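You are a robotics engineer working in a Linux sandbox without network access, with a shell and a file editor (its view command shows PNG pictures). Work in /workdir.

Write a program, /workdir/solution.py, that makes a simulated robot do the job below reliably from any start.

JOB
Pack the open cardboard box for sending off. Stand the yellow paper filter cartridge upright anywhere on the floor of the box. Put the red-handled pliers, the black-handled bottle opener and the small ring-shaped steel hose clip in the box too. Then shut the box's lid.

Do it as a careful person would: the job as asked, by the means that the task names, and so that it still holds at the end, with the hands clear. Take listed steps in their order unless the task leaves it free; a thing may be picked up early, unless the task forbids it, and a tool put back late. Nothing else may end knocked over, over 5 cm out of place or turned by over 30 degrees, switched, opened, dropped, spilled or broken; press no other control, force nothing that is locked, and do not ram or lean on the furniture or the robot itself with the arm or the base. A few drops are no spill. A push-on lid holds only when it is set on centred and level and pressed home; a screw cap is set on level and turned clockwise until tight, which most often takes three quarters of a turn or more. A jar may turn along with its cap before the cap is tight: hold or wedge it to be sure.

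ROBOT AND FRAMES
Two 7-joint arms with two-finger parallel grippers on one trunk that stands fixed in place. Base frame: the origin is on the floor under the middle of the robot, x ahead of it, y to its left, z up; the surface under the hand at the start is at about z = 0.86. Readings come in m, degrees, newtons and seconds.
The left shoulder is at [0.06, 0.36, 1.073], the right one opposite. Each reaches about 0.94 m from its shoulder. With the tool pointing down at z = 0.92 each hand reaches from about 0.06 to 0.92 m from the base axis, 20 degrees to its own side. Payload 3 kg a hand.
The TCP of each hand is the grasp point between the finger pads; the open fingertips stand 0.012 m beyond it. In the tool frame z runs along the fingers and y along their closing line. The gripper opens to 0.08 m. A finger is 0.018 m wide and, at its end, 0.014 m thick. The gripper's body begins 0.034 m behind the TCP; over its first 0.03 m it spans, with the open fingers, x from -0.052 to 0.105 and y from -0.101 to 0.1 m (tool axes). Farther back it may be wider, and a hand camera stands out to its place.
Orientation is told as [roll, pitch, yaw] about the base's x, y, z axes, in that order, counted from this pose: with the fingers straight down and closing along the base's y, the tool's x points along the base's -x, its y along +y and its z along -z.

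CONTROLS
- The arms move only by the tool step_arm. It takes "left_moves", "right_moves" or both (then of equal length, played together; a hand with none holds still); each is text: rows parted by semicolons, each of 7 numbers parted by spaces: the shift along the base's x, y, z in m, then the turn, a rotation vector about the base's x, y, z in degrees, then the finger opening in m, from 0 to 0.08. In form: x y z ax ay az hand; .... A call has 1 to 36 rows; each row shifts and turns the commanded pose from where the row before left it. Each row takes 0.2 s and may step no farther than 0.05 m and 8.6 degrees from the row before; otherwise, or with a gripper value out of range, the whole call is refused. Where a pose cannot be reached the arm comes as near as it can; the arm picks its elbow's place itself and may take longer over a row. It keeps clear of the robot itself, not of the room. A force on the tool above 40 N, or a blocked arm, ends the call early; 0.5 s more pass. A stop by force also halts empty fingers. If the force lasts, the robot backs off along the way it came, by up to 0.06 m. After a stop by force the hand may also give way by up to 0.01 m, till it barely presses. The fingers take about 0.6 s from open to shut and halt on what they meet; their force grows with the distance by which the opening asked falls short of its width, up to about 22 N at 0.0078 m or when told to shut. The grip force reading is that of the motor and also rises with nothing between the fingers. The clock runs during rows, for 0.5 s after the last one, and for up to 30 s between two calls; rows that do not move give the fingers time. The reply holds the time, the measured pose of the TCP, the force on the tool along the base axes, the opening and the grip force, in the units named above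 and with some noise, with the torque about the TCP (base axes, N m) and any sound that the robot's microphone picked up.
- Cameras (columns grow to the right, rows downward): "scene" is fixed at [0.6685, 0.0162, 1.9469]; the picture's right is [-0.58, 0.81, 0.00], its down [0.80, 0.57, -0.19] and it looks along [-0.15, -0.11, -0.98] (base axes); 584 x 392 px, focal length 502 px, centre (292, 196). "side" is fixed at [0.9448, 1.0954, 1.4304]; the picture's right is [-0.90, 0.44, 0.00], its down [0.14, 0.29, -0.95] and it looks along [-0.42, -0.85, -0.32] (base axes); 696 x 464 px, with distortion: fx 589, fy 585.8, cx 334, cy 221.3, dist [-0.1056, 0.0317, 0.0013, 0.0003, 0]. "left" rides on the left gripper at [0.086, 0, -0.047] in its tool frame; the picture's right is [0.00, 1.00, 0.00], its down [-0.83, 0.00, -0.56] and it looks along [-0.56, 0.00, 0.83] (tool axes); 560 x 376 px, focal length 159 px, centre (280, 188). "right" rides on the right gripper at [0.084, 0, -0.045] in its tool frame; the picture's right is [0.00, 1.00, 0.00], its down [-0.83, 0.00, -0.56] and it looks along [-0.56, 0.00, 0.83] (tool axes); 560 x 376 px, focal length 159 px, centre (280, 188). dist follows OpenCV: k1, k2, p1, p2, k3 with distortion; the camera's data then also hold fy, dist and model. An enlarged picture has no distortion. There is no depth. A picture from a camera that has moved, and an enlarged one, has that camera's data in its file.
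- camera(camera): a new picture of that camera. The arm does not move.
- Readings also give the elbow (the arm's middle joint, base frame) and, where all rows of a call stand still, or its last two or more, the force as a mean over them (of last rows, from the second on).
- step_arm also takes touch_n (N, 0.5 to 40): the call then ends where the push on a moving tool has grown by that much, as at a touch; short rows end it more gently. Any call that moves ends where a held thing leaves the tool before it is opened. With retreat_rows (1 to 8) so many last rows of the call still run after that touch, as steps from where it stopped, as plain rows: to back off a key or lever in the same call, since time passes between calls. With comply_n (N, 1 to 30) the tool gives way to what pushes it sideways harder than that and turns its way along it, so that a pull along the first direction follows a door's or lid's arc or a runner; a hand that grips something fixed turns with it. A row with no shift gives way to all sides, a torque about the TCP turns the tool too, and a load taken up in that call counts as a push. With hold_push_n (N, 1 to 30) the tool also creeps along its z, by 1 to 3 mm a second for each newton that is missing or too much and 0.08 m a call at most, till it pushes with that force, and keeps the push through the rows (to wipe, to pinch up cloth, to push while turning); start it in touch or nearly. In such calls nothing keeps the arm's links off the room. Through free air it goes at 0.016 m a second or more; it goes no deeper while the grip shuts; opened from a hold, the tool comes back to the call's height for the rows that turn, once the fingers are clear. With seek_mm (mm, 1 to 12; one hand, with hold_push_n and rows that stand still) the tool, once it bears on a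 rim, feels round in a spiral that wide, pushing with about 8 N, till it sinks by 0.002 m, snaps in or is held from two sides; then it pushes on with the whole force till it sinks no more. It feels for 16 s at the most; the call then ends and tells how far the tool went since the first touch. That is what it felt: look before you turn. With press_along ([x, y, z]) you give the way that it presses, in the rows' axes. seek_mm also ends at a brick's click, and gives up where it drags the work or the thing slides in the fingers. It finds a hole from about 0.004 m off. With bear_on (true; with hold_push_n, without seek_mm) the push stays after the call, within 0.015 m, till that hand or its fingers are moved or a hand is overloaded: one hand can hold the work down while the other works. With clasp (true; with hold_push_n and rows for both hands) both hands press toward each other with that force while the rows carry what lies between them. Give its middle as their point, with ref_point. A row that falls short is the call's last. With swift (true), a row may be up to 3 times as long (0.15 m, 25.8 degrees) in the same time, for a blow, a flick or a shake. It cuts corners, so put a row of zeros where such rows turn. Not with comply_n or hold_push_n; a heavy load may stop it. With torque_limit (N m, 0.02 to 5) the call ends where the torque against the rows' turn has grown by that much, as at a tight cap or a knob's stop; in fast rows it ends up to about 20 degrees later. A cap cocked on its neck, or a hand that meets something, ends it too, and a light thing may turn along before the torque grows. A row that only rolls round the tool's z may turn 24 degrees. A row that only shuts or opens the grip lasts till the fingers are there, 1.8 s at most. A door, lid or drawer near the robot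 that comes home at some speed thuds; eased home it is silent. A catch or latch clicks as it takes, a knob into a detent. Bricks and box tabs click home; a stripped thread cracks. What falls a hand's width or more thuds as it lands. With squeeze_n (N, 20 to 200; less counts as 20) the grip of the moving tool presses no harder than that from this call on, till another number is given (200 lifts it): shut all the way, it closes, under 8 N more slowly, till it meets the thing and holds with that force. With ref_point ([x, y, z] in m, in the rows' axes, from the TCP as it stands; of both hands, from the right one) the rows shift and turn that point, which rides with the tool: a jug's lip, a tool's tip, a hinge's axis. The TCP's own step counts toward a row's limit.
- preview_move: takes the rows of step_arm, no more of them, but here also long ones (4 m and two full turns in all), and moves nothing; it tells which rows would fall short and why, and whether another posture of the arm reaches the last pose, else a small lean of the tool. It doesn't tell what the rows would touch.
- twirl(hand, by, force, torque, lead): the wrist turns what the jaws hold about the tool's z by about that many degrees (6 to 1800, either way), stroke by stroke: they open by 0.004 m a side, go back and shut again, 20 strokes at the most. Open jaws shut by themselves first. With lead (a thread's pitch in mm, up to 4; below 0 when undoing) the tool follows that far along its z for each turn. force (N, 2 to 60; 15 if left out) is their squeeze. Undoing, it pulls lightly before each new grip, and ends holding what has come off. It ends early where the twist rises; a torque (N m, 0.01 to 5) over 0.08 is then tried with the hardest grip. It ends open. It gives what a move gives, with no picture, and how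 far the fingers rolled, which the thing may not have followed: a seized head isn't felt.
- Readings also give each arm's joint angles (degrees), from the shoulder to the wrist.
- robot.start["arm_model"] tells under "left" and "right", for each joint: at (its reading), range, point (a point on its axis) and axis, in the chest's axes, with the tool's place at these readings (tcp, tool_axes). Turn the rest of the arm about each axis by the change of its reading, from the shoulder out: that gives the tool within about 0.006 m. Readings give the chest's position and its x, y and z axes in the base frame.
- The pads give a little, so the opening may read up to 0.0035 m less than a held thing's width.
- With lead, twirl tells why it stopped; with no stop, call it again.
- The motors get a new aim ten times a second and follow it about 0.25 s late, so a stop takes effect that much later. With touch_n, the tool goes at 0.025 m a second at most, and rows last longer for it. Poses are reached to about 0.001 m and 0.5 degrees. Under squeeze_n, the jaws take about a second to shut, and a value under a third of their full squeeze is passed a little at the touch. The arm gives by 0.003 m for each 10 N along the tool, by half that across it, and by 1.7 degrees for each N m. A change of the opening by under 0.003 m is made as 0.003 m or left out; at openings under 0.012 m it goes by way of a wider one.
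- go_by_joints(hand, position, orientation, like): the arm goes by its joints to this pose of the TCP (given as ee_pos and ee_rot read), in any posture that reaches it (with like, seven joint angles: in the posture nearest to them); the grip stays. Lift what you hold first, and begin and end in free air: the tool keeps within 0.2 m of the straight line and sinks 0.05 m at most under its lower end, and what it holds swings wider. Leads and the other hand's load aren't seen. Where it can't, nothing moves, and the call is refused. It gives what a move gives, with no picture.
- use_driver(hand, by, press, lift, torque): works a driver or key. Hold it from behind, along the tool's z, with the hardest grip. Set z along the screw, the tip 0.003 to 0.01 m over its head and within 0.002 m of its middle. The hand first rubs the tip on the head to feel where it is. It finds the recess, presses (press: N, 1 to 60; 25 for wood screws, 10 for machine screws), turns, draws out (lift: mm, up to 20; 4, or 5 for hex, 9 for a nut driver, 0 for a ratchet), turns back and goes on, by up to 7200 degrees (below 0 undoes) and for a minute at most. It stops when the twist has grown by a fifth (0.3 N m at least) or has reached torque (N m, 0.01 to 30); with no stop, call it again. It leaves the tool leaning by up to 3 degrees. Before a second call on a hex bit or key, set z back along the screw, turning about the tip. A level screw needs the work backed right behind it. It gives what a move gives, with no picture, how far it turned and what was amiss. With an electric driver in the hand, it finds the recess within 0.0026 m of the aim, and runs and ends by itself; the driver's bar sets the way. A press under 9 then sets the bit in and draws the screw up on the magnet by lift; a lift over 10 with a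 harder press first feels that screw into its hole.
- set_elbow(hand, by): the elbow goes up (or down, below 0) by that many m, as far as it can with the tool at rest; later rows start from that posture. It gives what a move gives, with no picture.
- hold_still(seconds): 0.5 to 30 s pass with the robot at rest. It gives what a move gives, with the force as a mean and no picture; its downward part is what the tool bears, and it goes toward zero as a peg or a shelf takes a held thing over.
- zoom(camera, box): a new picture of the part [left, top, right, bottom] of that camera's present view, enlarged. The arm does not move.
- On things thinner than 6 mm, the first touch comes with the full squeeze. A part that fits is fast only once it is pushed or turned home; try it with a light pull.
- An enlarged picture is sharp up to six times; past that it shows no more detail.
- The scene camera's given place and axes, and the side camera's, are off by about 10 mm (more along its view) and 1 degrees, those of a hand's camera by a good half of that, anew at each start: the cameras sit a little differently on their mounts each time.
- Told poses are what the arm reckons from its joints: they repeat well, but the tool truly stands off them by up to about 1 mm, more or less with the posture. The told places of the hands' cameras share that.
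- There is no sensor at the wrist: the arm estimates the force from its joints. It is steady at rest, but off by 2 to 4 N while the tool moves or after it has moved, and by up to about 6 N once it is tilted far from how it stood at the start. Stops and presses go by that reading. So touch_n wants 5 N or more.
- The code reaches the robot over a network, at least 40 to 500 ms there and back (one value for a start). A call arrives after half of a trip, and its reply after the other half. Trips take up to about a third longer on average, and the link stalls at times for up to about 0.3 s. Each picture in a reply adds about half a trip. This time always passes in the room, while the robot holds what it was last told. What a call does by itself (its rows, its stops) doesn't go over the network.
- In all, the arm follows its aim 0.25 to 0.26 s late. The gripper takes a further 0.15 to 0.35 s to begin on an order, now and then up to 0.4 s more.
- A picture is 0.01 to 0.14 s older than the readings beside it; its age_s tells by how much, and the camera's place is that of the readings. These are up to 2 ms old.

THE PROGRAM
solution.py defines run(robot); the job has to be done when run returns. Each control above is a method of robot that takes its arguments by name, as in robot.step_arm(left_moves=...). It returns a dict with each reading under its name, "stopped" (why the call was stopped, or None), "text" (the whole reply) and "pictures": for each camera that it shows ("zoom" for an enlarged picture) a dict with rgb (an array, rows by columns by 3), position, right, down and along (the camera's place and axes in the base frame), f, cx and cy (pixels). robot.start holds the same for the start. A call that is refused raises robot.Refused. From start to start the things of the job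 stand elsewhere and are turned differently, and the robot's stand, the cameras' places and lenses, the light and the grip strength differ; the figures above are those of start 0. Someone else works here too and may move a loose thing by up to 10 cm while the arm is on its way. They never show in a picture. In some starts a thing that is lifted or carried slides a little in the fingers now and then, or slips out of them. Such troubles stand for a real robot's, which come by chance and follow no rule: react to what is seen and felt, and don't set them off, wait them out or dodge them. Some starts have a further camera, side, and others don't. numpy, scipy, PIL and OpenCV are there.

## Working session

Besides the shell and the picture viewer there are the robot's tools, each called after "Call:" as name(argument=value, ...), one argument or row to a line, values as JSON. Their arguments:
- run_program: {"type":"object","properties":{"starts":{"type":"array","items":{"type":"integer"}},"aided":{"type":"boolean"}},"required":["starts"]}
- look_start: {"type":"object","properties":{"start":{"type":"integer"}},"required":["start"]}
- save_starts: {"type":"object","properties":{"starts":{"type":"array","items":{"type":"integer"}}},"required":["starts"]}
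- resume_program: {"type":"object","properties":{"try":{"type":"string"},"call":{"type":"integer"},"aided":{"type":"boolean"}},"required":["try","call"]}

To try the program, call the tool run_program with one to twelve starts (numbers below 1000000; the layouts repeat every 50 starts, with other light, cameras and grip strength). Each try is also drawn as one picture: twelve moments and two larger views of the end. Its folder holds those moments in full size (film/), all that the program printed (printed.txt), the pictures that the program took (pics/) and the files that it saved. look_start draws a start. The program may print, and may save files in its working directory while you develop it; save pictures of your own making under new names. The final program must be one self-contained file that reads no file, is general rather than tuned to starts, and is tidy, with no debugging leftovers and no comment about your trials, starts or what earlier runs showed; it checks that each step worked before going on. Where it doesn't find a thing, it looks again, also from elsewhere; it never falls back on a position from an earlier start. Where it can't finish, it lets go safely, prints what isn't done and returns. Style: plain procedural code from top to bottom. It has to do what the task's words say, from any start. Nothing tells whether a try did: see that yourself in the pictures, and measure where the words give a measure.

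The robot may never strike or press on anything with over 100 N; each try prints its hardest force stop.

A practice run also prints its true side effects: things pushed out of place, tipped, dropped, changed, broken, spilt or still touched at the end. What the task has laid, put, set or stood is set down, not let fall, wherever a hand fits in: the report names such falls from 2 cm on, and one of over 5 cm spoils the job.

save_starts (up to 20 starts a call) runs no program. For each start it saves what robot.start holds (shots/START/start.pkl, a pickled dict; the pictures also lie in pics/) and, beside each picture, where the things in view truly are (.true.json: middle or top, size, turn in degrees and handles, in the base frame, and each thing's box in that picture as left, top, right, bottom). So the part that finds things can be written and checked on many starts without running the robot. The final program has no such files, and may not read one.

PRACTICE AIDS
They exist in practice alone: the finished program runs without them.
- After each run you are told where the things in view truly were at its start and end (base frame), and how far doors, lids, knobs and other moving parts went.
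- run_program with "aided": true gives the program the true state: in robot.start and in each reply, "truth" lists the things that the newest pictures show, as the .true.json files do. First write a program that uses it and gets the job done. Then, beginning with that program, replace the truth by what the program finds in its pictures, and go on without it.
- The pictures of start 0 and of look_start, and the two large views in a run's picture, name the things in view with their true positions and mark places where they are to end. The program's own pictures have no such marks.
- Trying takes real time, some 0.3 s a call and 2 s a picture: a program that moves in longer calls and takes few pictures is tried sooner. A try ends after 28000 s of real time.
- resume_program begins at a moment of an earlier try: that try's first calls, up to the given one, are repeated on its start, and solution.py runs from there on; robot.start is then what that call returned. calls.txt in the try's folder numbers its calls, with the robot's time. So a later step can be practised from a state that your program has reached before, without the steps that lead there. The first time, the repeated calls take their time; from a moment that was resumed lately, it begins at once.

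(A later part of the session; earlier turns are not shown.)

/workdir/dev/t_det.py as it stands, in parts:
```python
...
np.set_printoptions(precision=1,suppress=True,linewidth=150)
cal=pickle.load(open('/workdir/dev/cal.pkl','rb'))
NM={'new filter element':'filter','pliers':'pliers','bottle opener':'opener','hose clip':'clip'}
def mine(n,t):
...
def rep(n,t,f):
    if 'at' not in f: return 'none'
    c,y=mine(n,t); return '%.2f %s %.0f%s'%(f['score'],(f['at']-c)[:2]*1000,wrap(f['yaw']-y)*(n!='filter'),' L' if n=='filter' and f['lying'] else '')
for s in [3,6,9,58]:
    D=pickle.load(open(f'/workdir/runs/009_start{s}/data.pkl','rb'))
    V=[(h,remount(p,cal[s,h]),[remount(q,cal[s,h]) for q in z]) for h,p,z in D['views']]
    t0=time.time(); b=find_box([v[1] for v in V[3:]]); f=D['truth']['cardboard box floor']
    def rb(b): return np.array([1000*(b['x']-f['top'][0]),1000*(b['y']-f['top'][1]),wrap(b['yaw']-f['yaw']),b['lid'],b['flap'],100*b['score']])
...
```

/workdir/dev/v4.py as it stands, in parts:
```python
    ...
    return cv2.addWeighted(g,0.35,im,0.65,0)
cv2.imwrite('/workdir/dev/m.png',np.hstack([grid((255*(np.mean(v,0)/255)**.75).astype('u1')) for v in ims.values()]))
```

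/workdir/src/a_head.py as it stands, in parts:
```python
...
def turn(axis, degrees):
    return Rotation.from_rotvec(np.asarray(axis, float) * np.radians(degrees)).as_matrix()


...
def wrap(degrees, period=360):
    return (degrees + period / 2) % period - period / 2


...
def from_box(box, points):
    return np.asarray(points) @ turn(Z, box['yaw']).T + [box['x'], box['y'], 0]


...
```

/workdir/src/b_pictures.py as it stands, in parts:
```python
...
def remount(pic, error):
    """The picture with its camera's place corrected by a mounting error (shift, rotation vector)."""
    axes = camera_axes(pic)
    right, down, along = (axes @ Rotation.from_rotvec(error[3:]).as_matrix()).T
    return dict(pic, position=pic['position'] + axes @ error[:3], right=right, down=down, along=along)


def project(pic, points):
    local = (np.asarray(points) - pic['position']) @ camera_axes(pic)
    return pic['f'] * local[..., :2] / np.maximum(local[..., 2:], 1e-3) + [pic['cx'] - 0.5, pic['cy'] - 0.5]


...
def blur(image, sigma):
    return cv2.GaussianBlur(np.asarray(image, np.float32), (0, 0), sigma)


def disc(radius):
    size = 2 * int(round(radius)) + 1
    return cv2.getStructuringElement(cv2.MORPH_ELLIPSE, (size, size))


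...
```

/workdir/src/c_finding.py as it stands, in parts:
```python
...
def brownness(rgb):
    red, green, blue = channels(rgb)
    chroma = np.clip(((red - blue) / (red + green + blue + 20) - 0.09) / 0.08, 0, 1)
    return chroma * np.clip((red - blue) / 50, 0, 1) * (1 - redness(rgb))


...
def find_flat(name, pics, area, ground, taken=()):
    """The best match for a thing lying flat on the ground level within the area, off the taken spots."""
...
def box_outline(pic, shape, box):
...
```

```bash
cd /workdir; cat > dev/load.py <<'E'
import pickle,time,sys,glob,json
for f in sorted(glob.glob('/workdir/src/[a-c]_*.py')): exec(open(f).read())
np.set_printoptions(precision=1,suppress=True,linewidth=170)
NM={'new filter element':'filter','pliers':'pliers','bottle opener':'opener','hose clip':'clip'}
def mine(n,t):
    off={'pliers':[0,.007,0],'clip':[.0005,.0055,0]}.get(n,[0,0,0])
    return np.array(t['centre'])+turn(Z,t['yaw'])@off, t['yaw']-(90 if n=='clip' else 0)
def rep(n,t,f):
    if not f or 'at' not in f: return 'none'
    c,y=mine(n,t); return '%.2f %s %.0f%s'%(f['score'],(f['at']-c)[:2]*1000,wrap(f['yaw']-y)*(n!='filter'),' L' if n=='filter' and f['lying'] else '')
def data9(s):
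    cal=pickle.load(open('/workdir/dev/cal.pkl','rb'))
    D=pickle.load(open(f'/workdir/runs/009_start{s}/data.pkl','rb'))
    V=[(h,remount(p,cal[s,h]),[remount(q,cal[s,h]) for q in z]) for h,p,z in D['views']]
    H=[(NM[m],t,remount(zs[0],cal[s,'left']),P) for m,t,w,zs,(P,R) in D['hover']]
    return D['truth'],V,H
E
cat > dev/t2.py <<'E'
exec(open('/workdir/dev/load.py').read())
DS={s:data9(s) for s in [3,6,9,58]}
for lev in [0.012,0.009,0.006]:
    FLAT_HEIGHT['opener']=lev; o=[]
    for s,(T,V,H) in DS.items():
        for n,t,p,P in H:
            if n=='opener' and P[2]<1.05:
                c=t['centre']; o.append(rep(n,t,find_flat(n,[p],(c[0]-.1,c[0]+.1,c[1]-.1,c[1]+.1),BENCH)))
    print(lev,o)
ims=[]
for s,(T,V,H) in DS.items():
    f=T['cardboard box floor']; b=dict(x=f['top'][0],y=f['top'][1],yaw=f['yaw'],lid=130.1,flap=59)
    p=V[5][2][0]; im=p['rgb'][:,:,::-1].copy(); m=box_outline(p,im.shape[:2],b)
    br=cv2.cvtColor((brownness(p['rgb'])*255).astype('u1'),cv2.COLOR_GRAY2BGR)
    e=cv2.morphologyEx(m,cv2.MORPH_GRADIENT,np.ones((2,2)))>0; br[e]=(0,0,255)
    c=project(p,from_box(b,[0,0.04,0.96])).astype(int); x0=np.clip(c[0]-140,0,280); y0=np.clip(c[1]-140,0,96)
    ims.append(np.vstack([cv2.resize(a[y0:y0+280,x0:x0+280],(430,430)) for a in (im,br)]))
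    n,t,p,P=H[0]; r=blur(p['rgb'],0.8); q=project(p,t['centre']).astype(int); w=r[q[1]-60:q[1]+60,q[0]-60:q[0]+60].reshape(-1,3)
    k=w[(w[:,0]-w[:,2])/(w[:,0]+10)>0.35]; print(s,'filter',np.percentile(k,[20,50,80],axis=0).round(0).tolist(),np.percentile((k[:,1]-k[:,2])/(k[:,0]+10),[20,50,80]).round(2)*100)
    p=V[5][2][0]; k=blur(p['rgb'],.8)[cv2.erode(m,disc(4))>0]; print('  box',np.percentile(k,[2,50,98],axis=0).round(0).tolist(),np.percentile((k[:,1]-k[:,2])/(k[:,0]+10),[2,50,98]).round(2)*100)
cv2.imwrite('/workdir/dev/m.png',np.hstack(ims))
E
python3 dev/t2.py
```

```text
0.012 ['0.81 [-2.1  2. ] 2', '0.81 [-2.3  3.3] 2', '0.84 [-0.5  1. ] 0', '0.81 [-1.4  2.5] 1', '0.74 [0.5 1.5] -0', '0.65 [1.8 2.6] 1', '0.69 [-1.3 -0.3] 3', '0.59 [-2.3 -2. ] 5']
0.009 ['0.79 [-2.4 -0.4] 2', '0.80 [-2.6  0.3] 2', '0.82 [-0.6 -1.2] 0', '0.80 [-2.  -0.5] 2', '0.76 [-0.5  1.3] 1', '0.70 [ 0.2 -0. ] -1', '0.65 [-0.5 -1.7] 2', '0.53 [-1.3 -3.7] 4']
0.006 ['0.75 [-2.3 -2.6] 1', '0.74 [-2.6 -2.8] 2', '0.80 [-0.6 -3.4] -0', '0.76 [-2.  -3.5] 1', '0.78 [-2.3 -2.9] -3', '0.73 [-1.5 -2.5] -2', '0.60 [ 0.1 -3.6] 3', '0.47 [-0.3 -5.6] 3']
3 filter [[37.0, 26.0, 7.0], [47.0, 33.0, 13.0], [67.0, 50.0, 23.0]] [30. 38. 41.]
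  box [[64.0, 42.0, 22.0], [129.0, 96.0, 62.0], [164.0, 127.0, 84.0]] [22. 24. 28.]
6 filter [[47.0, 34.0, 12.0], [60.0, 45.0, 21.0], [80.0, 62.0, 30.0]] [30. 37. 41.]
  box [[75.0, 54.0, 36.0], [133.0, 101.0, 69.0], [157.0, 123.0, 86.0]] [20. 23. 25.]
9 filter [[46.0, 31.0, 9.0], [60.0, 42.0, 16.0], [90.0, 68.0, 33.0]] [34. 38. 41.]
  box [[77.0, 55.0, 36.0], [177.0, 139.0, 100.0], [221.0, 174.0, 128.0]] [18. 21. 23.]
58 filter [[46.0, 31.0, 11.0], [61.0, 43.0, 18.0], [91.0, 67.0, 33.0]] [28. 36. 40.]
  box [[65.0, 42.0, 24.0], [128.0, 94.0, 60.0], [162.0, 120.0, 79.0]] [22. 24. 26.]
```

View /workdir/dev/m.png

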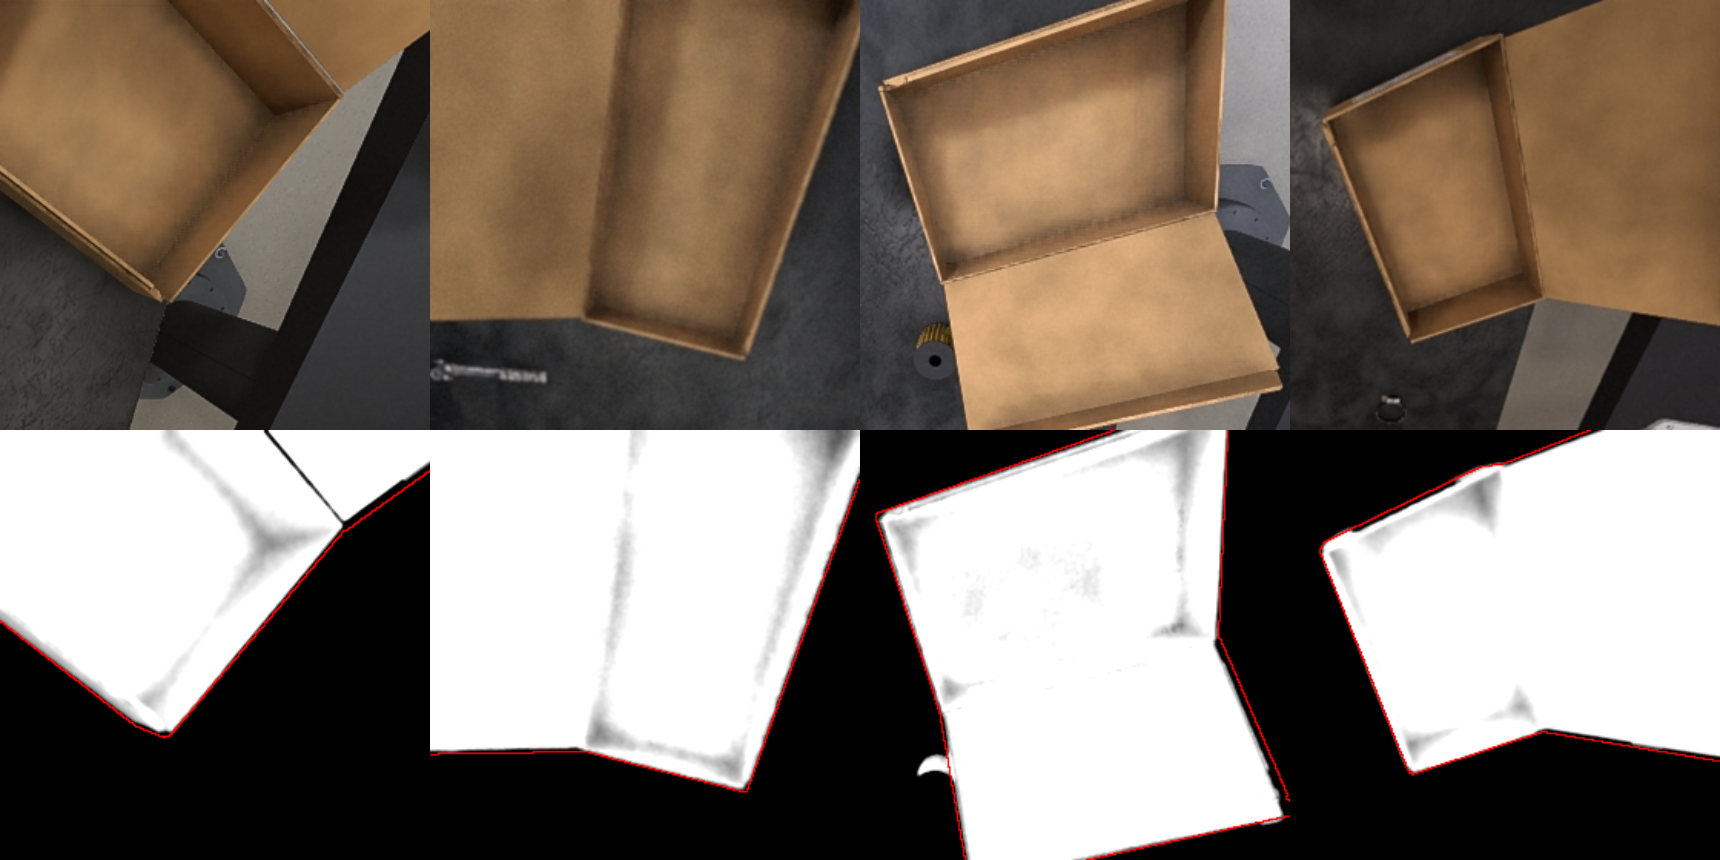

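```bash
cd /workdir && ls -la . src dev runs | head -100
```

```text
.:
total 44
drwxr-xr-x  8 agent agent 4096 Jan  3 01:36 .
drwxr-xr-x 22 root  root  4096 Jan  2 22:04 ..
drwxr-xr-x  2 agent agent 4096 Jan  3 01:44 dev
drwxr-xr-x  2 agent agent 4096 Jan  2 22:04 pics
drwxr-xr-x 13 agent agent 4096 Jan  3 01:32 runs
drwxr-xr-x 32 agent agent 4096 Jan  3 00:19 shots
-rw-r--r--  1 agent agent 4478 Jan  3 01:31 solution.py
drwxr-xr-x  2 agent agent 4096 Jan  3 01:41 src
drwxr-xr-x  3 agent agent 4096 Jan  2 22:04 start0

dev:
total 16096
drwxr-xr-x 2 agent agent    4096 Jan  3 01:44 .
drwxr-xr-x 8 agent agent    4096 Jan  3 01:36 ..
-rw-r--r-- 1 agent agent     805 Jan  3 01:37 cal.pkl
-rw-r--r-- 1 agent agent     359 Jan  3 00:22 common.py
-rw-r--r-- 1 agent agent    1289 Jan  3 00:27 e1.py
-rw-r--r-- 1 agent agent    1108 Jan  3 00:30 e2.py
-rw-r--r-- 1 agent agent    2574 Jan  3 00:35 e3.py
-rw-r--r-- 1 agent agent    1655 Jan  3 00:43 e4.py
-rw-r--r-- 1 agent agent    2107 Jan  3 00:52 e5.py
-rw-r--r-- 1 agent agent    2203 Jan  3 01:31 e6.py
-rw-r--r-- 1 agent agent    2275 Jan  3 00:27 lib0.py
-rw-r--r-- 1 agent agent     986 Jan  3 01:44 load.py
-rw-r--r-- 1 agent agent  973694 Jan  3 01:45 m.png
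-rw-r--r-- 1 agent agent 4392242 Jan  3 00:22 m0.png
-rw-r--r-- 1 agent agent 4570450 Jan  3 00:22 m1.png
-rw-r--r-- 1 agent agent 2791694 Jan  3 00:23 m2.png
-rw-r--r-- 1 agent agent 3665139 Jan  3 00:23 m3.png
-rwxr-xr-x 1 agent agent     757 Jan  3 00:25 mont.py
-rw-r--r-- 1 agent agent    1500 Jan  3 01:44 t2.py
-rw-r--r-- 1 agent agent     659 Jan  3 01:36 t_cal.py
-rw-r--r-- 1 agent agent    1756 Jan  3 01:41 t_det.py
-rw-r--r-- 1 agent agent    1843 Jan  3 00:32 v1.py
-rw-r--r-- 1 agent agent     950 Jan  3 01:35 v2.py
-rw-r--r-- 1 agent agent     813 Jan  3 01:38 v3.py
-rw-r--r-- 1 agent agent    1212 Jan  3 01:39 v4.py

runs:
total 52
drwxr-xr-x 13 agent agent 4096 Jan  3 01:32 .
drwxr-xr-x  8 agent agent 4096 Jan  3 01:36 ..
drwxr-xr-x  4 agent agent 4096 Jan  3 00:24 003_start2
drwxr-xr-x  4 agent agent 4096 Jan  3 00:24 003_start6
drwxr-xr-x  4 agent agent 4096 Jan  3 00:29 004_start2
drwxr-xr-x  4 agent agent 4096 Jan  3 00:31 005_start2
drwxr-xr-x  4 agent agent 4096 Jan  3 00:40 006_start2
drwxr-xr-x  4 agent agent 4096 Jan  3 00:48 007_start2
drwxr-xr-x  4 agent agent 4096 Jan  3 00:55 008_start2
drwxr-xr-x  4 agent agent 4096 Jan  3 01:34 009_start3
drwxr-xr-x  4 agent agent 4096 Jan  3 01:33 009_start58
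drwxr-xr-x  4 agent agent 4096 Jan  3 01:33 009_start6
drwxr-xr-x  4 agent agent 4096 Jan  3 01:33 009_start9

src:
total 36
drwxr-xr-x 2 agent agent  4096 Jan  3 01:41 .
drwxr-xr-x 8 agent agent  4096 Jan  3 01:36 ..
-rw-r--r-- 1 agent agent  2312 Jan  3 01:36 a_head.py
-rw-r--r-- 1 agent agent  5216 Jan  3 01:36 b_pictures.py
-rw-r--r-- 1 agent agent 13957 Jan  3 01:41 c_finding.py
```

```bash
cd /workdir && cat src/a_head.py src/b_pictures.py
```

```text
"""Pack a filter cartridge, pliers, a bottle opener and a hose clip into a box and shut its lid.

The hand cameras are calibrated on the bench top, then the box and the things are found by
fitting their shapes to pictures. Each thing is looked at again just before it is gripped and
checked after it is put down. What no arm can take all the way is handed on by way of the bench.
Lengths are in m and angles in degrees. A pose is a pair (position, rotation matrix).
"""
import itertools

import cv2
import numpy as np
from scipy.optimize import least_squares, minimize
from scipy.spatial.transform import Rotation

X, Y, Z = np.eye(3)
BENCH = 0.86

# The box, in its own frame: x along the hinge, y toward the hinge, z as in the base frame.
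BOX_X, BOX_BACK, BOX_FRONT = 0.118, 0.0715, -0.0746
INNER_X, INNER_Y = 0.115, 0.0685
FLOOR, RIM = BENCH + 0.002, BENCH + 0.062
HINGE = np.array([0, 0.0714, BENCH + 0.064])
LID, FLAP, CARD = 0.139, 0.036, 0.003
FLAP_TUCKED = 100.0

FILTER_RADIUS, FILTER_HEIGHT = 0.022, 0.05
CLIP_RADIUS = 0.0205


class Failed(Exception):
    """A step that cannot be finished."""


# ---------------------------------------------------------------- geometry

def turn(axis, degrees):
    return Rotation.from_rotvec(np.asarray(axis, float) * np.radians(degrees)).as_matrix()


def heading(degrees):
    return np.array([np.cos(np.radians(degrees)), np.sin(np.radians(degrees)), 0.0])


def bearing(vector):
    return np.degrees(np.arctan2(vector[1], vector[0]))


def wrap(degrees, period=360):
    return (degrees + period / 2) % period - period / 2


def lattice(*axes):
    """All points of a grid, one to a row."""
    return np.stack(np.meshgrid(*axes, indexing='ij'), -1).reshape(-1, len(axes))


def from_box(box, points):
    return np.asarray(points) @ turn(Z, box['yaw']).T + [box['x'], box['y'], 0]


def to_box(box, points):
    return (np.asarray(points) - [box['x'], box['y'], 0]) @ turn(Z, box['yaw'])


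def card_direction(degrees):
    """The way, in the box's frame, that a card points which is raised so far from lying shut."""
    return np.array([0, -np.cos(np.radians(degrees)), np.sin(np.radians(degrees))])


def lid_edge(lid):
    return HINGE + LID * card_direction(lid)


def flap_edge(lid, flap):
    return lid_edge(lid) + FLAP * card_direction(lid - flap)


# ---------------------------------------------------------------- pictures

def camera_axes(pic):
    return np.stack([pic['right'], pic['down'], pic['along']], 1)


def remount(pic, error):
    """The picture with its camera's place corrected by a mounting error (shift, rotation vector)."""
    axes = camera_axes(pic)
    right, down, along = (axes @ Rotation.from_rotvec(error[3:]).as_matrix()).T
    return dict(pic, position=pic['position'] + axes @ error[:3], right=right, down=down, along=along)


def project(pic, points):
    local = (np.asarray(points) - pic['position']) @ camera_axes(pic)
    return pic['f'] * local[..., :2] / np.maximum(local[..., 2:], 1e-3) + [pic['cx'] - 0.5, pic['cy'] - 0.5]


def onto_level(pic, pixels, z):
    """Where the rays through these pixels meet the level z."""
    flat = (np.asarray(pixels, float) - [pic['cx'] - 0.5, pic['cy'] - 0.5]) / pic['f']
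    rays = flat @ camera_axes(pic)[:, :2].T + pic['along']
    return pic['position'] + rays * (z - pic['position'][2]) / np.minimum(rays[..., 2:], -1e-3)


def plan_view(pic, image, area, z, cell):
    """An image of the picture redrawn from above on the level z, and where it is valid.

    The area is (x0, x1, y0, y1); rows run along x and columns along y.
    """
    xs, ys = np.arange(area[0], area[1], cell), np.arange(area[2], area[3], cell)
    pixels = project(pic, lattice(xs, ys, [z])).reshape(len(xs), len(ys), 2).astype(np.float32)
    height, width = image.shape[:2]
    valid = ((pixels >= 1) & (pixels <= [width - 2, height - 2])).all(-1)
    shrink = cell * pic['f'] / (pic['position'][2] - z)
    if shrink > 1.3:
        image = cv2.GaussianBlur(image, (0, 0), 0.35 * shrink)
    return cv2.remap(image, pixels, None, cv2.INTER_LINEAR, borderMode=cv2.BORDER_REPLICATE), valid


def log_light(pic):
    return np.log(pic['rgb'].astype(np.float32).mean(-1) + 12)


def blur(image, sigma):
    return cv2.GaussianBlur(np.asarray(image, np.float32), (0, 0), sigma)


def disc(radius):
    size = 2 * int(round(radius)) + 1
    return cv2.getStructuringElement(cv2.MORPH_ELLIPSE, (size, size))


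def peak_offset(before, at, after):
    return 0.5 * (before - after) / min(before - 2 * at + after, -1e-9)


# ---------------------------------------------------------------- camera calibration

def bench_texture(pic, area, cell):
    """The fine pattern of the bench top from above, and where bare bench is seen."""
    light, valid = plan_view(pic, log_light(pic), area, BENCH, cell)
    rgb, _ = plan_view(pic, pic['rgb'].astype(np.float32), area, BENCH, cell)
    slant = np.linalg.norm(lattice(np.arange(area[0], area[1], cell), np.arange(area[2], area[3], cell))
                           - pic['position'][:2], axis=1).reshape(valid.shape) / (pic['position'][2] - BENCH)
    valid &= slant < 1.1
    rgb = blur(rgb, 1)
    pattern = blur(light, 0.8) - blur(light, 5)
    odd = (np.ptp(rgb, axis=-1) > 0.3 * rgb.max(-1) + 5) | (np.abs(pattern) > 0.3) | ~valid
    return np.clip(pattern, -0.15, 0.15), cv2.dilate(odd.astype(np.uint8), disc(3)) == 0


def bench_matches(first, second, area, reach):
    """Pairs of pixels that show the same spots of the bench in two pictures."""
    cell, half = 0.0015, 16
    a, bare_a = bench_texture(first, area, cell)
    b, bare_b = bench_texture(second, area, cell)
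    wide = half + int(reach / cell)
    pairs = []
    for i, j in lattice(np.arange(wide, a.shape[0] - wide, half), np.arange(wide, a.shape[1] - wide, half)):
        patch = np.s_[i - half:i + half + 1, j - half:j + half + 1]
        if not (bare_a[patch].all() and bare_b[patch].all()):
            continue
        fit = cv2.matchTemplate(b[i - wide:i + wide + 1, j - wide:j + wide + 1], a[patch], cv2.TM_CCOEFF_NORMED)
        m, n = np.unravel_index(fit.argmax(), fit.shape)
        if fit[m, n] > 0.45 and 0 < min(m, n) and max(m, n) < len(fit) - 1:
            shift = np.array([m + peak_offset(*fit[m - 1:m + 2, n]), n + peak_offset(*fit[m, n - 1:n + 2])])
            spot = np.array([area[0] + i * cell, area[2] + j * cell, BENCH])
            pairs.append([project(first, spot), project(second, spot + np.append(shift - wide + half, 0) * cell)])
    return np.array(pairs).reshape(-1, 2, 2)


def mounting_error(views, area):
    """The camera's mounting error that makes the bench agree between views, and the count that agree."""
    error = np.zeros(6)
    for reach, tolerance in ((0.027, 0.002), (0.006, 0.0006)):
        links = [(a, b, bench_matches(remount(a, error), remount(b, error), area, reach))
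                 for one, other in itertools.combinations(views, 2) for a in one for b in other]

        def gaps(trial):
            return np.concatenate([onto_level(remount(a, trial), pairs[:, 0], BENCH)
                                   - onto_level(remount(b, trial), pairs[:, 1], BENCH) for a, b, pairs in links])[:, :2]

        for scale in (0.01, 0.004, tolerance)[2 * (reach < 0.01):]:
            error = least_squares(lambda trial: np.append(gaps(trial), trial * np.repeat([0.03, 0.02], 3)), error,
                                  loss='cauchy', f_scale=scale, x_scale=0.01).x
    return error, int((np.linalg.norm(gaps(error), axis=1) < 0.0012).sum())
```

```bash
cd /workdir && cat src/c_finding.py
```

```text
# ---------------------------------------------------------------- finding the things

def channels(rgb):
    return np.moveaxis(blur(rgb, 0.8), -1, 0)


def redness(rgb):
    red, green, blue = channels(rgb)
    return np.clip(((red - 2 * green + np.minimum(blue, green)) / (red + 15) - 0.15) / 0.25, 0, 1)


def yellowness(rgb):
    red, green, blue = channels(rgb)
    return np.clip(((green - blue) / (red + 10) - 0.37) / 0.1, 0, 1) * (red > green)


def brownness(rgb):
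    red, green, blue = channels(rgb)
    chroma = np.clip(((red - blue) / (red + green + blue + 20) - 0.09) / 0.08, 0, 1)
    return chroma * np.clip((red - blue) / 50, 0, 1) * (1 - redness(rgb))


def gleam(rgb, width, contrast):
    """Bright lines no wider than so many cells: bare steel."""
    light = np.log(blur(rgb[..., 1:].mean(-1), 0.5) + 12)
    return np.clip(cv2.morphologyEx(light, cv2.MORPH_TOPHAT, disc(width / 2)) / contrast, 0, 1)


def not_cardboard(rgb):
    red, green, blue = channels(rgb)
    chroma = (red - blue) / (red + green + blue + 60)
    usual = cv2.medianBlur(np.clip(chroma * 500, 0, 255).astype(np.uint8), 61) / 500
    return np.clip((0.9 - chroma / np.maximum(usual, 0.15)) / 0.4, 0, 1).astype(np.float32)


def stroke_distance(points, strokes):
    """Distance from points to strokes (x, y, radius, ...) that are mirrored about the x axis."""
    points = np.stack([points[:, 0], np.abs(points[:, 1])], 1)
    nearest = np.full(len(points), np.inf)
    for stroke in strokes:
        for a, b in itertools.pairwise(np.array(stroke)):
            along = np.clip((points - a[:2]) @ (b - a)[:2] / np.sum((b - a)[:2] ** 2), 0, 1)
            spot = a + along[:, None] * (b - a)
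            nearest = np.minimum(nearest, np.linalg.norm(points - spot[:, :2], axis=1) - spot[:, 2])
    return nearest


def stencil(strokes, gap, band, blank=()):
    """Weighted points: the strokes count for a match and a band around them counts against it."""
    points = lattice(np.arange(-0.11, 0.11, 0.0008), np.arange(-0.0448, 0.045, 0.0008))
    distance = stroke_distance(points, strokes)
    on = distance < 0
    off = (distance > gap) & (distance < gap + band) & (stroke_distance(points, blank) > gap)
    return points[on | off], (on / on.sum() - off / off.sum())[on | off]


PLIERS_HANDLES = [[(-0.08, 0.0208, 0.0065), (-0.05, 0.0213, 0.007), (-0.03, 0.0205, 0.007),
                   (-0.01, 0.0175, 0.0075), (0.009, 0.0148, 0.008)]]
PLIERS_HEAD = [[(0.016, 0.0135, 0.005), (0.037, 0.006, 0.005)], [(0.045, 0, 0.012), (0.07, 0, 0.012), (0.084, 0, 0.006)]]
OPENER_HANDLE = [[(-0.062, 0, 0.009), (-0.045, 0, 0.0115), (0.013, 0, 0.0075)]]
OPENER_HEAD = [[(0.023, 0, 0.004), (0.036, 0, 0.004)],
               [(0.03, 0.006, 0.002), (0.038, 0.0165, 0.002), (0.043, 0.0178, 0.002), (0.058, 0.0178, 0.002),
                (0.063, 0.0155, 0.002), (0.0655, 0.01, 0.002), (0.0655, 0, 0.002)]]
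CLIP_BAND = [[(*CLIP_RADIUS * heading(a)[:2], 0.0005) for a in range(0, 181, 10)]]
CLIP_SCREW = [[(0.0255, 0, 0.003), (0.0255, 0.005, 0.003)]]
CLIP_SCREW_ROOM = [[(0.025, 0, 0.0045), (0.025, 0.012, 0.0045)]]
OUTLINES = {'filter': [[(-0.0001, 0, FILTER_RADIUS), (0.0001, 0, FILTER_RADIUS)]],
            'pliers': PLIERS_HANDLES + PLIERS_HEAD,
            'opener': OPENER_HANDLE + OPENER_HEAD,
            'clip': CLIP_BAND + CLIP_SCREW_ROOM}
FLAT_HEIGHT = {'pliers': 0.0075, 'opener': 0.012, 'clip': 0.011}
CELL = 0.0008


def flat_cues(name, in_box):
    """What tells a flat thing from its ground: a list of (feature, stencil, share)."""
    if name == 'pliers':
        return [(redness, stencil(PLIERS_HANDLES, 0.001, 0.005), 1.0)]
    if name == 'opener' and in_box:
        return [(not_cardboard, stencil(OPENER_HANDLE, 0.002, 0.004, OPENER_HEAD), 0.75),
                (not_cardboard, stencil(OPENER_HEAD, 0.002, 0.004, OPENER_HANDLE), 0.25)]
    if name == 'opener':
        return [(lambda rgb: gleam(rgb, 19, 0.7), stencil(OPENER_HEAD, 0.002, 0.004, OPENER_HANDLE), 1.0)]
    return [(lambda rgb: gleam(rgb, 5, 0.3), stencil(CLIP_BAND, 0.001, 0.002, CLIP_SCREW_ROOM), 0.8),
            (lambda rgb: gleam(rgb, 19, 0.7), stencil(CLIP_SCREW, 0.002, 0.003, CLIP_BAND + CLIP_SCREW_ROOM), 0.2)]


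def feature_map(pics, feature, area, z):
    """A feature of pictures taken from one place, joined into one view from above."""
    joined = 0
    for pic in pics:
        rgb, valid = plan_view(pic, pic['rgb'].astype(np.float32), area, z, CELL)
        joined = np.maximum(joined, feature(rgb) * cv2.erode(valid.astype(np.uint8), disc(2)))
    return joined.astype(np.float32)


def turned(points, degrees):
    return points @ turn(Z, degrees)[:2, :2].T


def find_flat(name, pics, area, ground, taken=()):
    """The best match for a thing lying flat on the ground level within the area, off the taken spots."""
    cues = [(feature_map(pics, feature, area, ground + FLAT_HEIGHT[name]), points, weights * share)
            for feature, (points, weights), share in flat_cues(name, ground > BENCH)]
    origin = np.array([area[0], area[2]])
    thin = 1 if name == 'clip' else 2
    maps = [cv2.blur(image, (thin, thin), anchor=(0, 0))[::thin, ::thin] for image, _, _ in cues]
    spots = origin + lattice(*map(np.arange, maps[0].shape)) * CELL * thin
    free = np.ones(len(spots), bool)
    for x, y, radius in taken:
        free &= np.linalg.norm(spots - [x, y], axis=1) > radius
    best = (-np.inf, None)
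    for yaw in range(0, 360, 12 if name == 'clip' else 5):
        fit = 0
        for image, (_, points, weights) in zip(maps, cues):
            cells = np.round(turned(points, yaw) / (CELL * thin)).astype(int)
            half = np.abs(cells).max()
            kernel = np.zeros((2 * half + 1, 2 * half + 1), np.float32)
            np.add.at(kernel, tuple((cells + half).T), weights)
            fit = fit + cv2.filter2D(image, -1, kernel, borderType=cv2.BORDER_CONSTANT)
        fit = np.where(free, fit.ravel(), -1)
        if fit.max() > best[0]:
            best = (fit.max(), np.append(spots[fit.argmax()], yaw))

    def misfit(place):
        total = 0
        for image, points, weights in cues:
            cells = ((turned(points, place[2]) + place[:2] - origin) / CELL).astype(np.float32)
            total -= cv2.remap(image, cells[None, :, ::-1].copy(), None, cv2.INTER_LINEAR)[0] @ weights
        return total

    (x, y, yaw), score = polish(misfit, best[1], [0.001, 0.001, 2])
    return {'name': name, 'at': np.array([x, y, ground]), 'yaw': wrap(yaw), 'lying': True, 'score': score}


def polish(misfit, start, steps, rounds=150):
    """The nearby minimum of a misfit, and the fit there."""
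    start, steps = np.asarray(start, float), np.asarray(steps, float)
    simplex = np.vstack([np.zeros(len(steps)), np.eye(len(steps))])
    result = minimize(lambda change: misfit(start + change * steps), simplex[0], method='Nelder-Mead',
                      options={'initial_simplex': simplex, 'xatol': 0.03, 'fatol': 1e9, 'maxfev': rounds})
    return start + result.x * steps, -float(result.fun)


def paint(mask, pic, points, value=255):
    outline = cv2.convexHull(np.round(np.clip(project(pic, points), -4000, 4000) * 16).astype(np.int32))
    cv2.fillConvexPoly(mask, outline, value, cv2.LINE_8, 4)


def shrunk(pic, image, factor):
    """A smaller copy of an image of the picture, with the camera data to match."""
    small = cv2.resize(image, None, fx=factor, fy=factor, interpolation=cv2.INTER_AREA)
    return dict(pic, f=pic['f'] * factor, cx=pic['cx'] * factor, cy=pic['cy'] * factor), small


def filter_pleats(pic, shape, at, yaw, lying):
    """Where the yellow pleats of a standing or lying filter show in the picture."""
    axis, side = (heading(yaw), Z) if lying else (Z, X)
    middle = at + Z * (FILTER_RADIUS if lying else FILTER_HEIGHT / 2)
    angles = np.linspace(0, 2 * np.pi, 24, endpoint=False)[:, None]
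    ring = FILTER_RADIUS * (np.cos(angles) * side + np.sin(angles) * np.cross(axis, side))
    ends = [middle + sign * (FILTER_HEIGHT / 2 - 0.003) * axis for sign in (1, -1)]
    mask = np.zeros(shape, np.uint8)
    paint(mask, pic, np.vstack([end + 0.97 * ring for end in ends]))
    for end in ends:
        if (pic['position'] - end) @ (end - middle) > 0:
            paint(mask, pic, end + ring, 0)
    return mask > 0


def find_filter(pics, area, ground):
    """The filter, standing or lying, whose pleats best explain a patch of yellow within the area."""
    best = {'name': 'filter', 'score': 0.0}
    for pic in pics:
        gap = 0.003 * pic['f'] / (pic['position'][2] - ground)
        yellow = cv2.morphologyEx((yellowness(pic['rgb']) > 0.5).astype(np.uint8), cv2.MORPH_CLOSE, disc(gap))
        count, labels, stats, middles = cv2.connectedComponentsWithStats(yellow)
        for k in range(1, count):
            spot = onto_level(pic, middles[k], ground + 0.025)
            size = pic['f'] / ((spot - pic['position']) @ pic['along'])
            if not (within(spot, area) and 1.2e-4 < stats[k, cv2.CC_STAT_AREA] / size ** 2 < 5e-3):
                continue
            left, top = np.maximum(middles[k] - 0.09 * size, 0).astype(int)
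            patch = (labels == k)[top:top + int(0.18 * size), left:left + int(0.18 * size)].astype(np.float32)
            near, patch = shrunk(dict(pic, cx=pic['cx'] - left, cy=pic['cy'] - top), patch, min(1, 1500 / size))
            away = heading(bearing(spot - pic['position']))
            guesses = [(spot + 0.018 * away, 0, False)] + [(spot, yaw, True) for yaw in range(0, 180, 45)]
            for guess, yaw, lying in guesses:
                def misfit(place):
                    pleats = filter_pleats(near, patch.shape, np.append(place[:2], ground), place[2], lying)
                    shared = patch[pleats].sum()
                    return -shared / (patch.sum() + pleats.sum() - shared)

                (x, y, yaw), score = polish(misfit, [guess[0], guess[1], yaw], [0.005, 0.005, 15])
                if score > best['score']:
                    best = {'name': 'filter', 'at': np.array([x, y, ground]), 'yaw': yaw * lying, 'lying': lying,
                            'score': score}
    return best


def within(point, area):
    return area[0] < point[0] < area[1] and area[2] < point[1] < area[3]


# ---------------------------------------------------------------- finding the box

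def card_slab(root, edge, half_width):
    """Corners of a card between two lines that run along the box's x."""
    normal = np.cross(X, edge - root) / np.linalg.norm(edge - root)
    return np.array([end + a * half_width * X + b * CARD / 2 * normal
                     for end in (root, edge) for a in (-1, 1) for b in (-1, 1)])


def box_outline(pic, shape, box):
    mask = np.zeros(shape, np.uint8)
    edge = lid_edge(box['lid'])
    flap = card_slab(edge, flap_edge(box['lid'], box['flap']), BOX_X - 0.005)
    flap[4:, 0] *= 0.94
    body = np.vstack([lattice([-BOX_X, BOX_X], [-BOX_BACK, BOX_BACK], [BENCH, RIM]),
                      lattice([-BOX_X, BOX_X], [BOX_FRONT], [BENCH, RIM - 0.005])])
    for part in (body, card_slab(HINGE, edge, BOX_X), flap):
        paint(mask, pic, from_box(box, part))
    return mask


def brown_views(pics, factor, width):
    """Pictures scored so that cardboard counts for and all else against; with a width, near edges only."""
    views = []
    for pic in pics:
        small, brown = shrunk(pic, brownness(pic['rgb']), factor)
        score = brown - blur(brown, width) if width else brown - 0.4
        score[max(0, int(small['cy'] + 0.26 * small['f'])):] = 0
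        views.append((small, score.astype(np.float32)))
    return views


def fit_box(views, box, steps, rounds=400):
    """The box with the values named in steps changed so that its outline fits the views best."""
    def misfit(values):
        trial = dict(box, **dict(zip(steps, values)))
        trial['lid'], trial['flap'] = max(trial['lid'], 0), np.clip(trial['flap'], 0, FLAP_TUCKED)
        beyond = abs(trial['lid'] - dict(zip(steps, values)).get('lid', trial['lid']))
        return beyond - sum(score[box_outline(pic, score.shape, trial) > 0].sum() for pic, score in views)

    values, score = polish(misfit, [box[key] for key in steps], list(steps.values()), rounds)
    box = dict(box, **dict(zip(steps, values)), score=score)
    return dict(box, lid=max(box['lid'], 0), flap=np.clip(box['flap'], 0, FLAP_TUCKED))


def box_agreement(pics, box):
    """The share of the cardboard near the box and of the box's outline that coincide."""
    shared = total = 0
    for pic, score in brown_views(pics, 0.5, 0):
        outline = box_outline(pic, score.shape, box) > 0
        near = (cv2.dilate(outline.astype(np.uint8), disc(8)) > 0) & (score != 0)
        shared += np.sum(near & outline & (score > 0))
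        total += np.sum(near & (outline | (score > 0)))
    return shared / max(total, 1)


def find_box(pics):
    """The open box, from wide pictures taken at several places; None if there is no cardboard."""
    views = brown_views(pics, 0.4, 0)
    pic, score = max(views, key=lambda view: np.sum(view[1] > 0))
    count, _, stats, middles = cv2.connectedComponentsWithStats((score > 0).astype(np.uint8))
    if count < 2:
        return None
    spot = onto_level(pic, middles[1 + stats[1:, cv2.CC_STAT_AREA].argmax()], RIM + 0.02)
    fits = []
    for yaw in range(0, 360, 30):
        x, y, _ = spot - 0.05 * heading(yaw + 90)
        box = {'x': x, 'y': y, 'yaw': yaw, 'lid': 125.0, 'flap': 60.0}
        fits.append(fit_box(views, box, {'x': 0.03, 'y': 0.03, 'yaw': 12, 'lid': 8}, 120))
    return refine_box(pics, max(fits, key=lambda fit: fit['score']))


def refine_box(pics, box):
    for factor, width, step in ((0.5, 0, 4), (1, 5, 1.5), (1, 2.5, 0.6)):
        steps = {'x': 0.001 * step, 'y': 0.001 * step, 'yaw': 0.5 * step, 'lid': step, 'flap': 3 * step}
        box = fit_box(brown_views(pics, factor, width), box, steps)
    return dict(box, score=box_agreement(pics, box))
```

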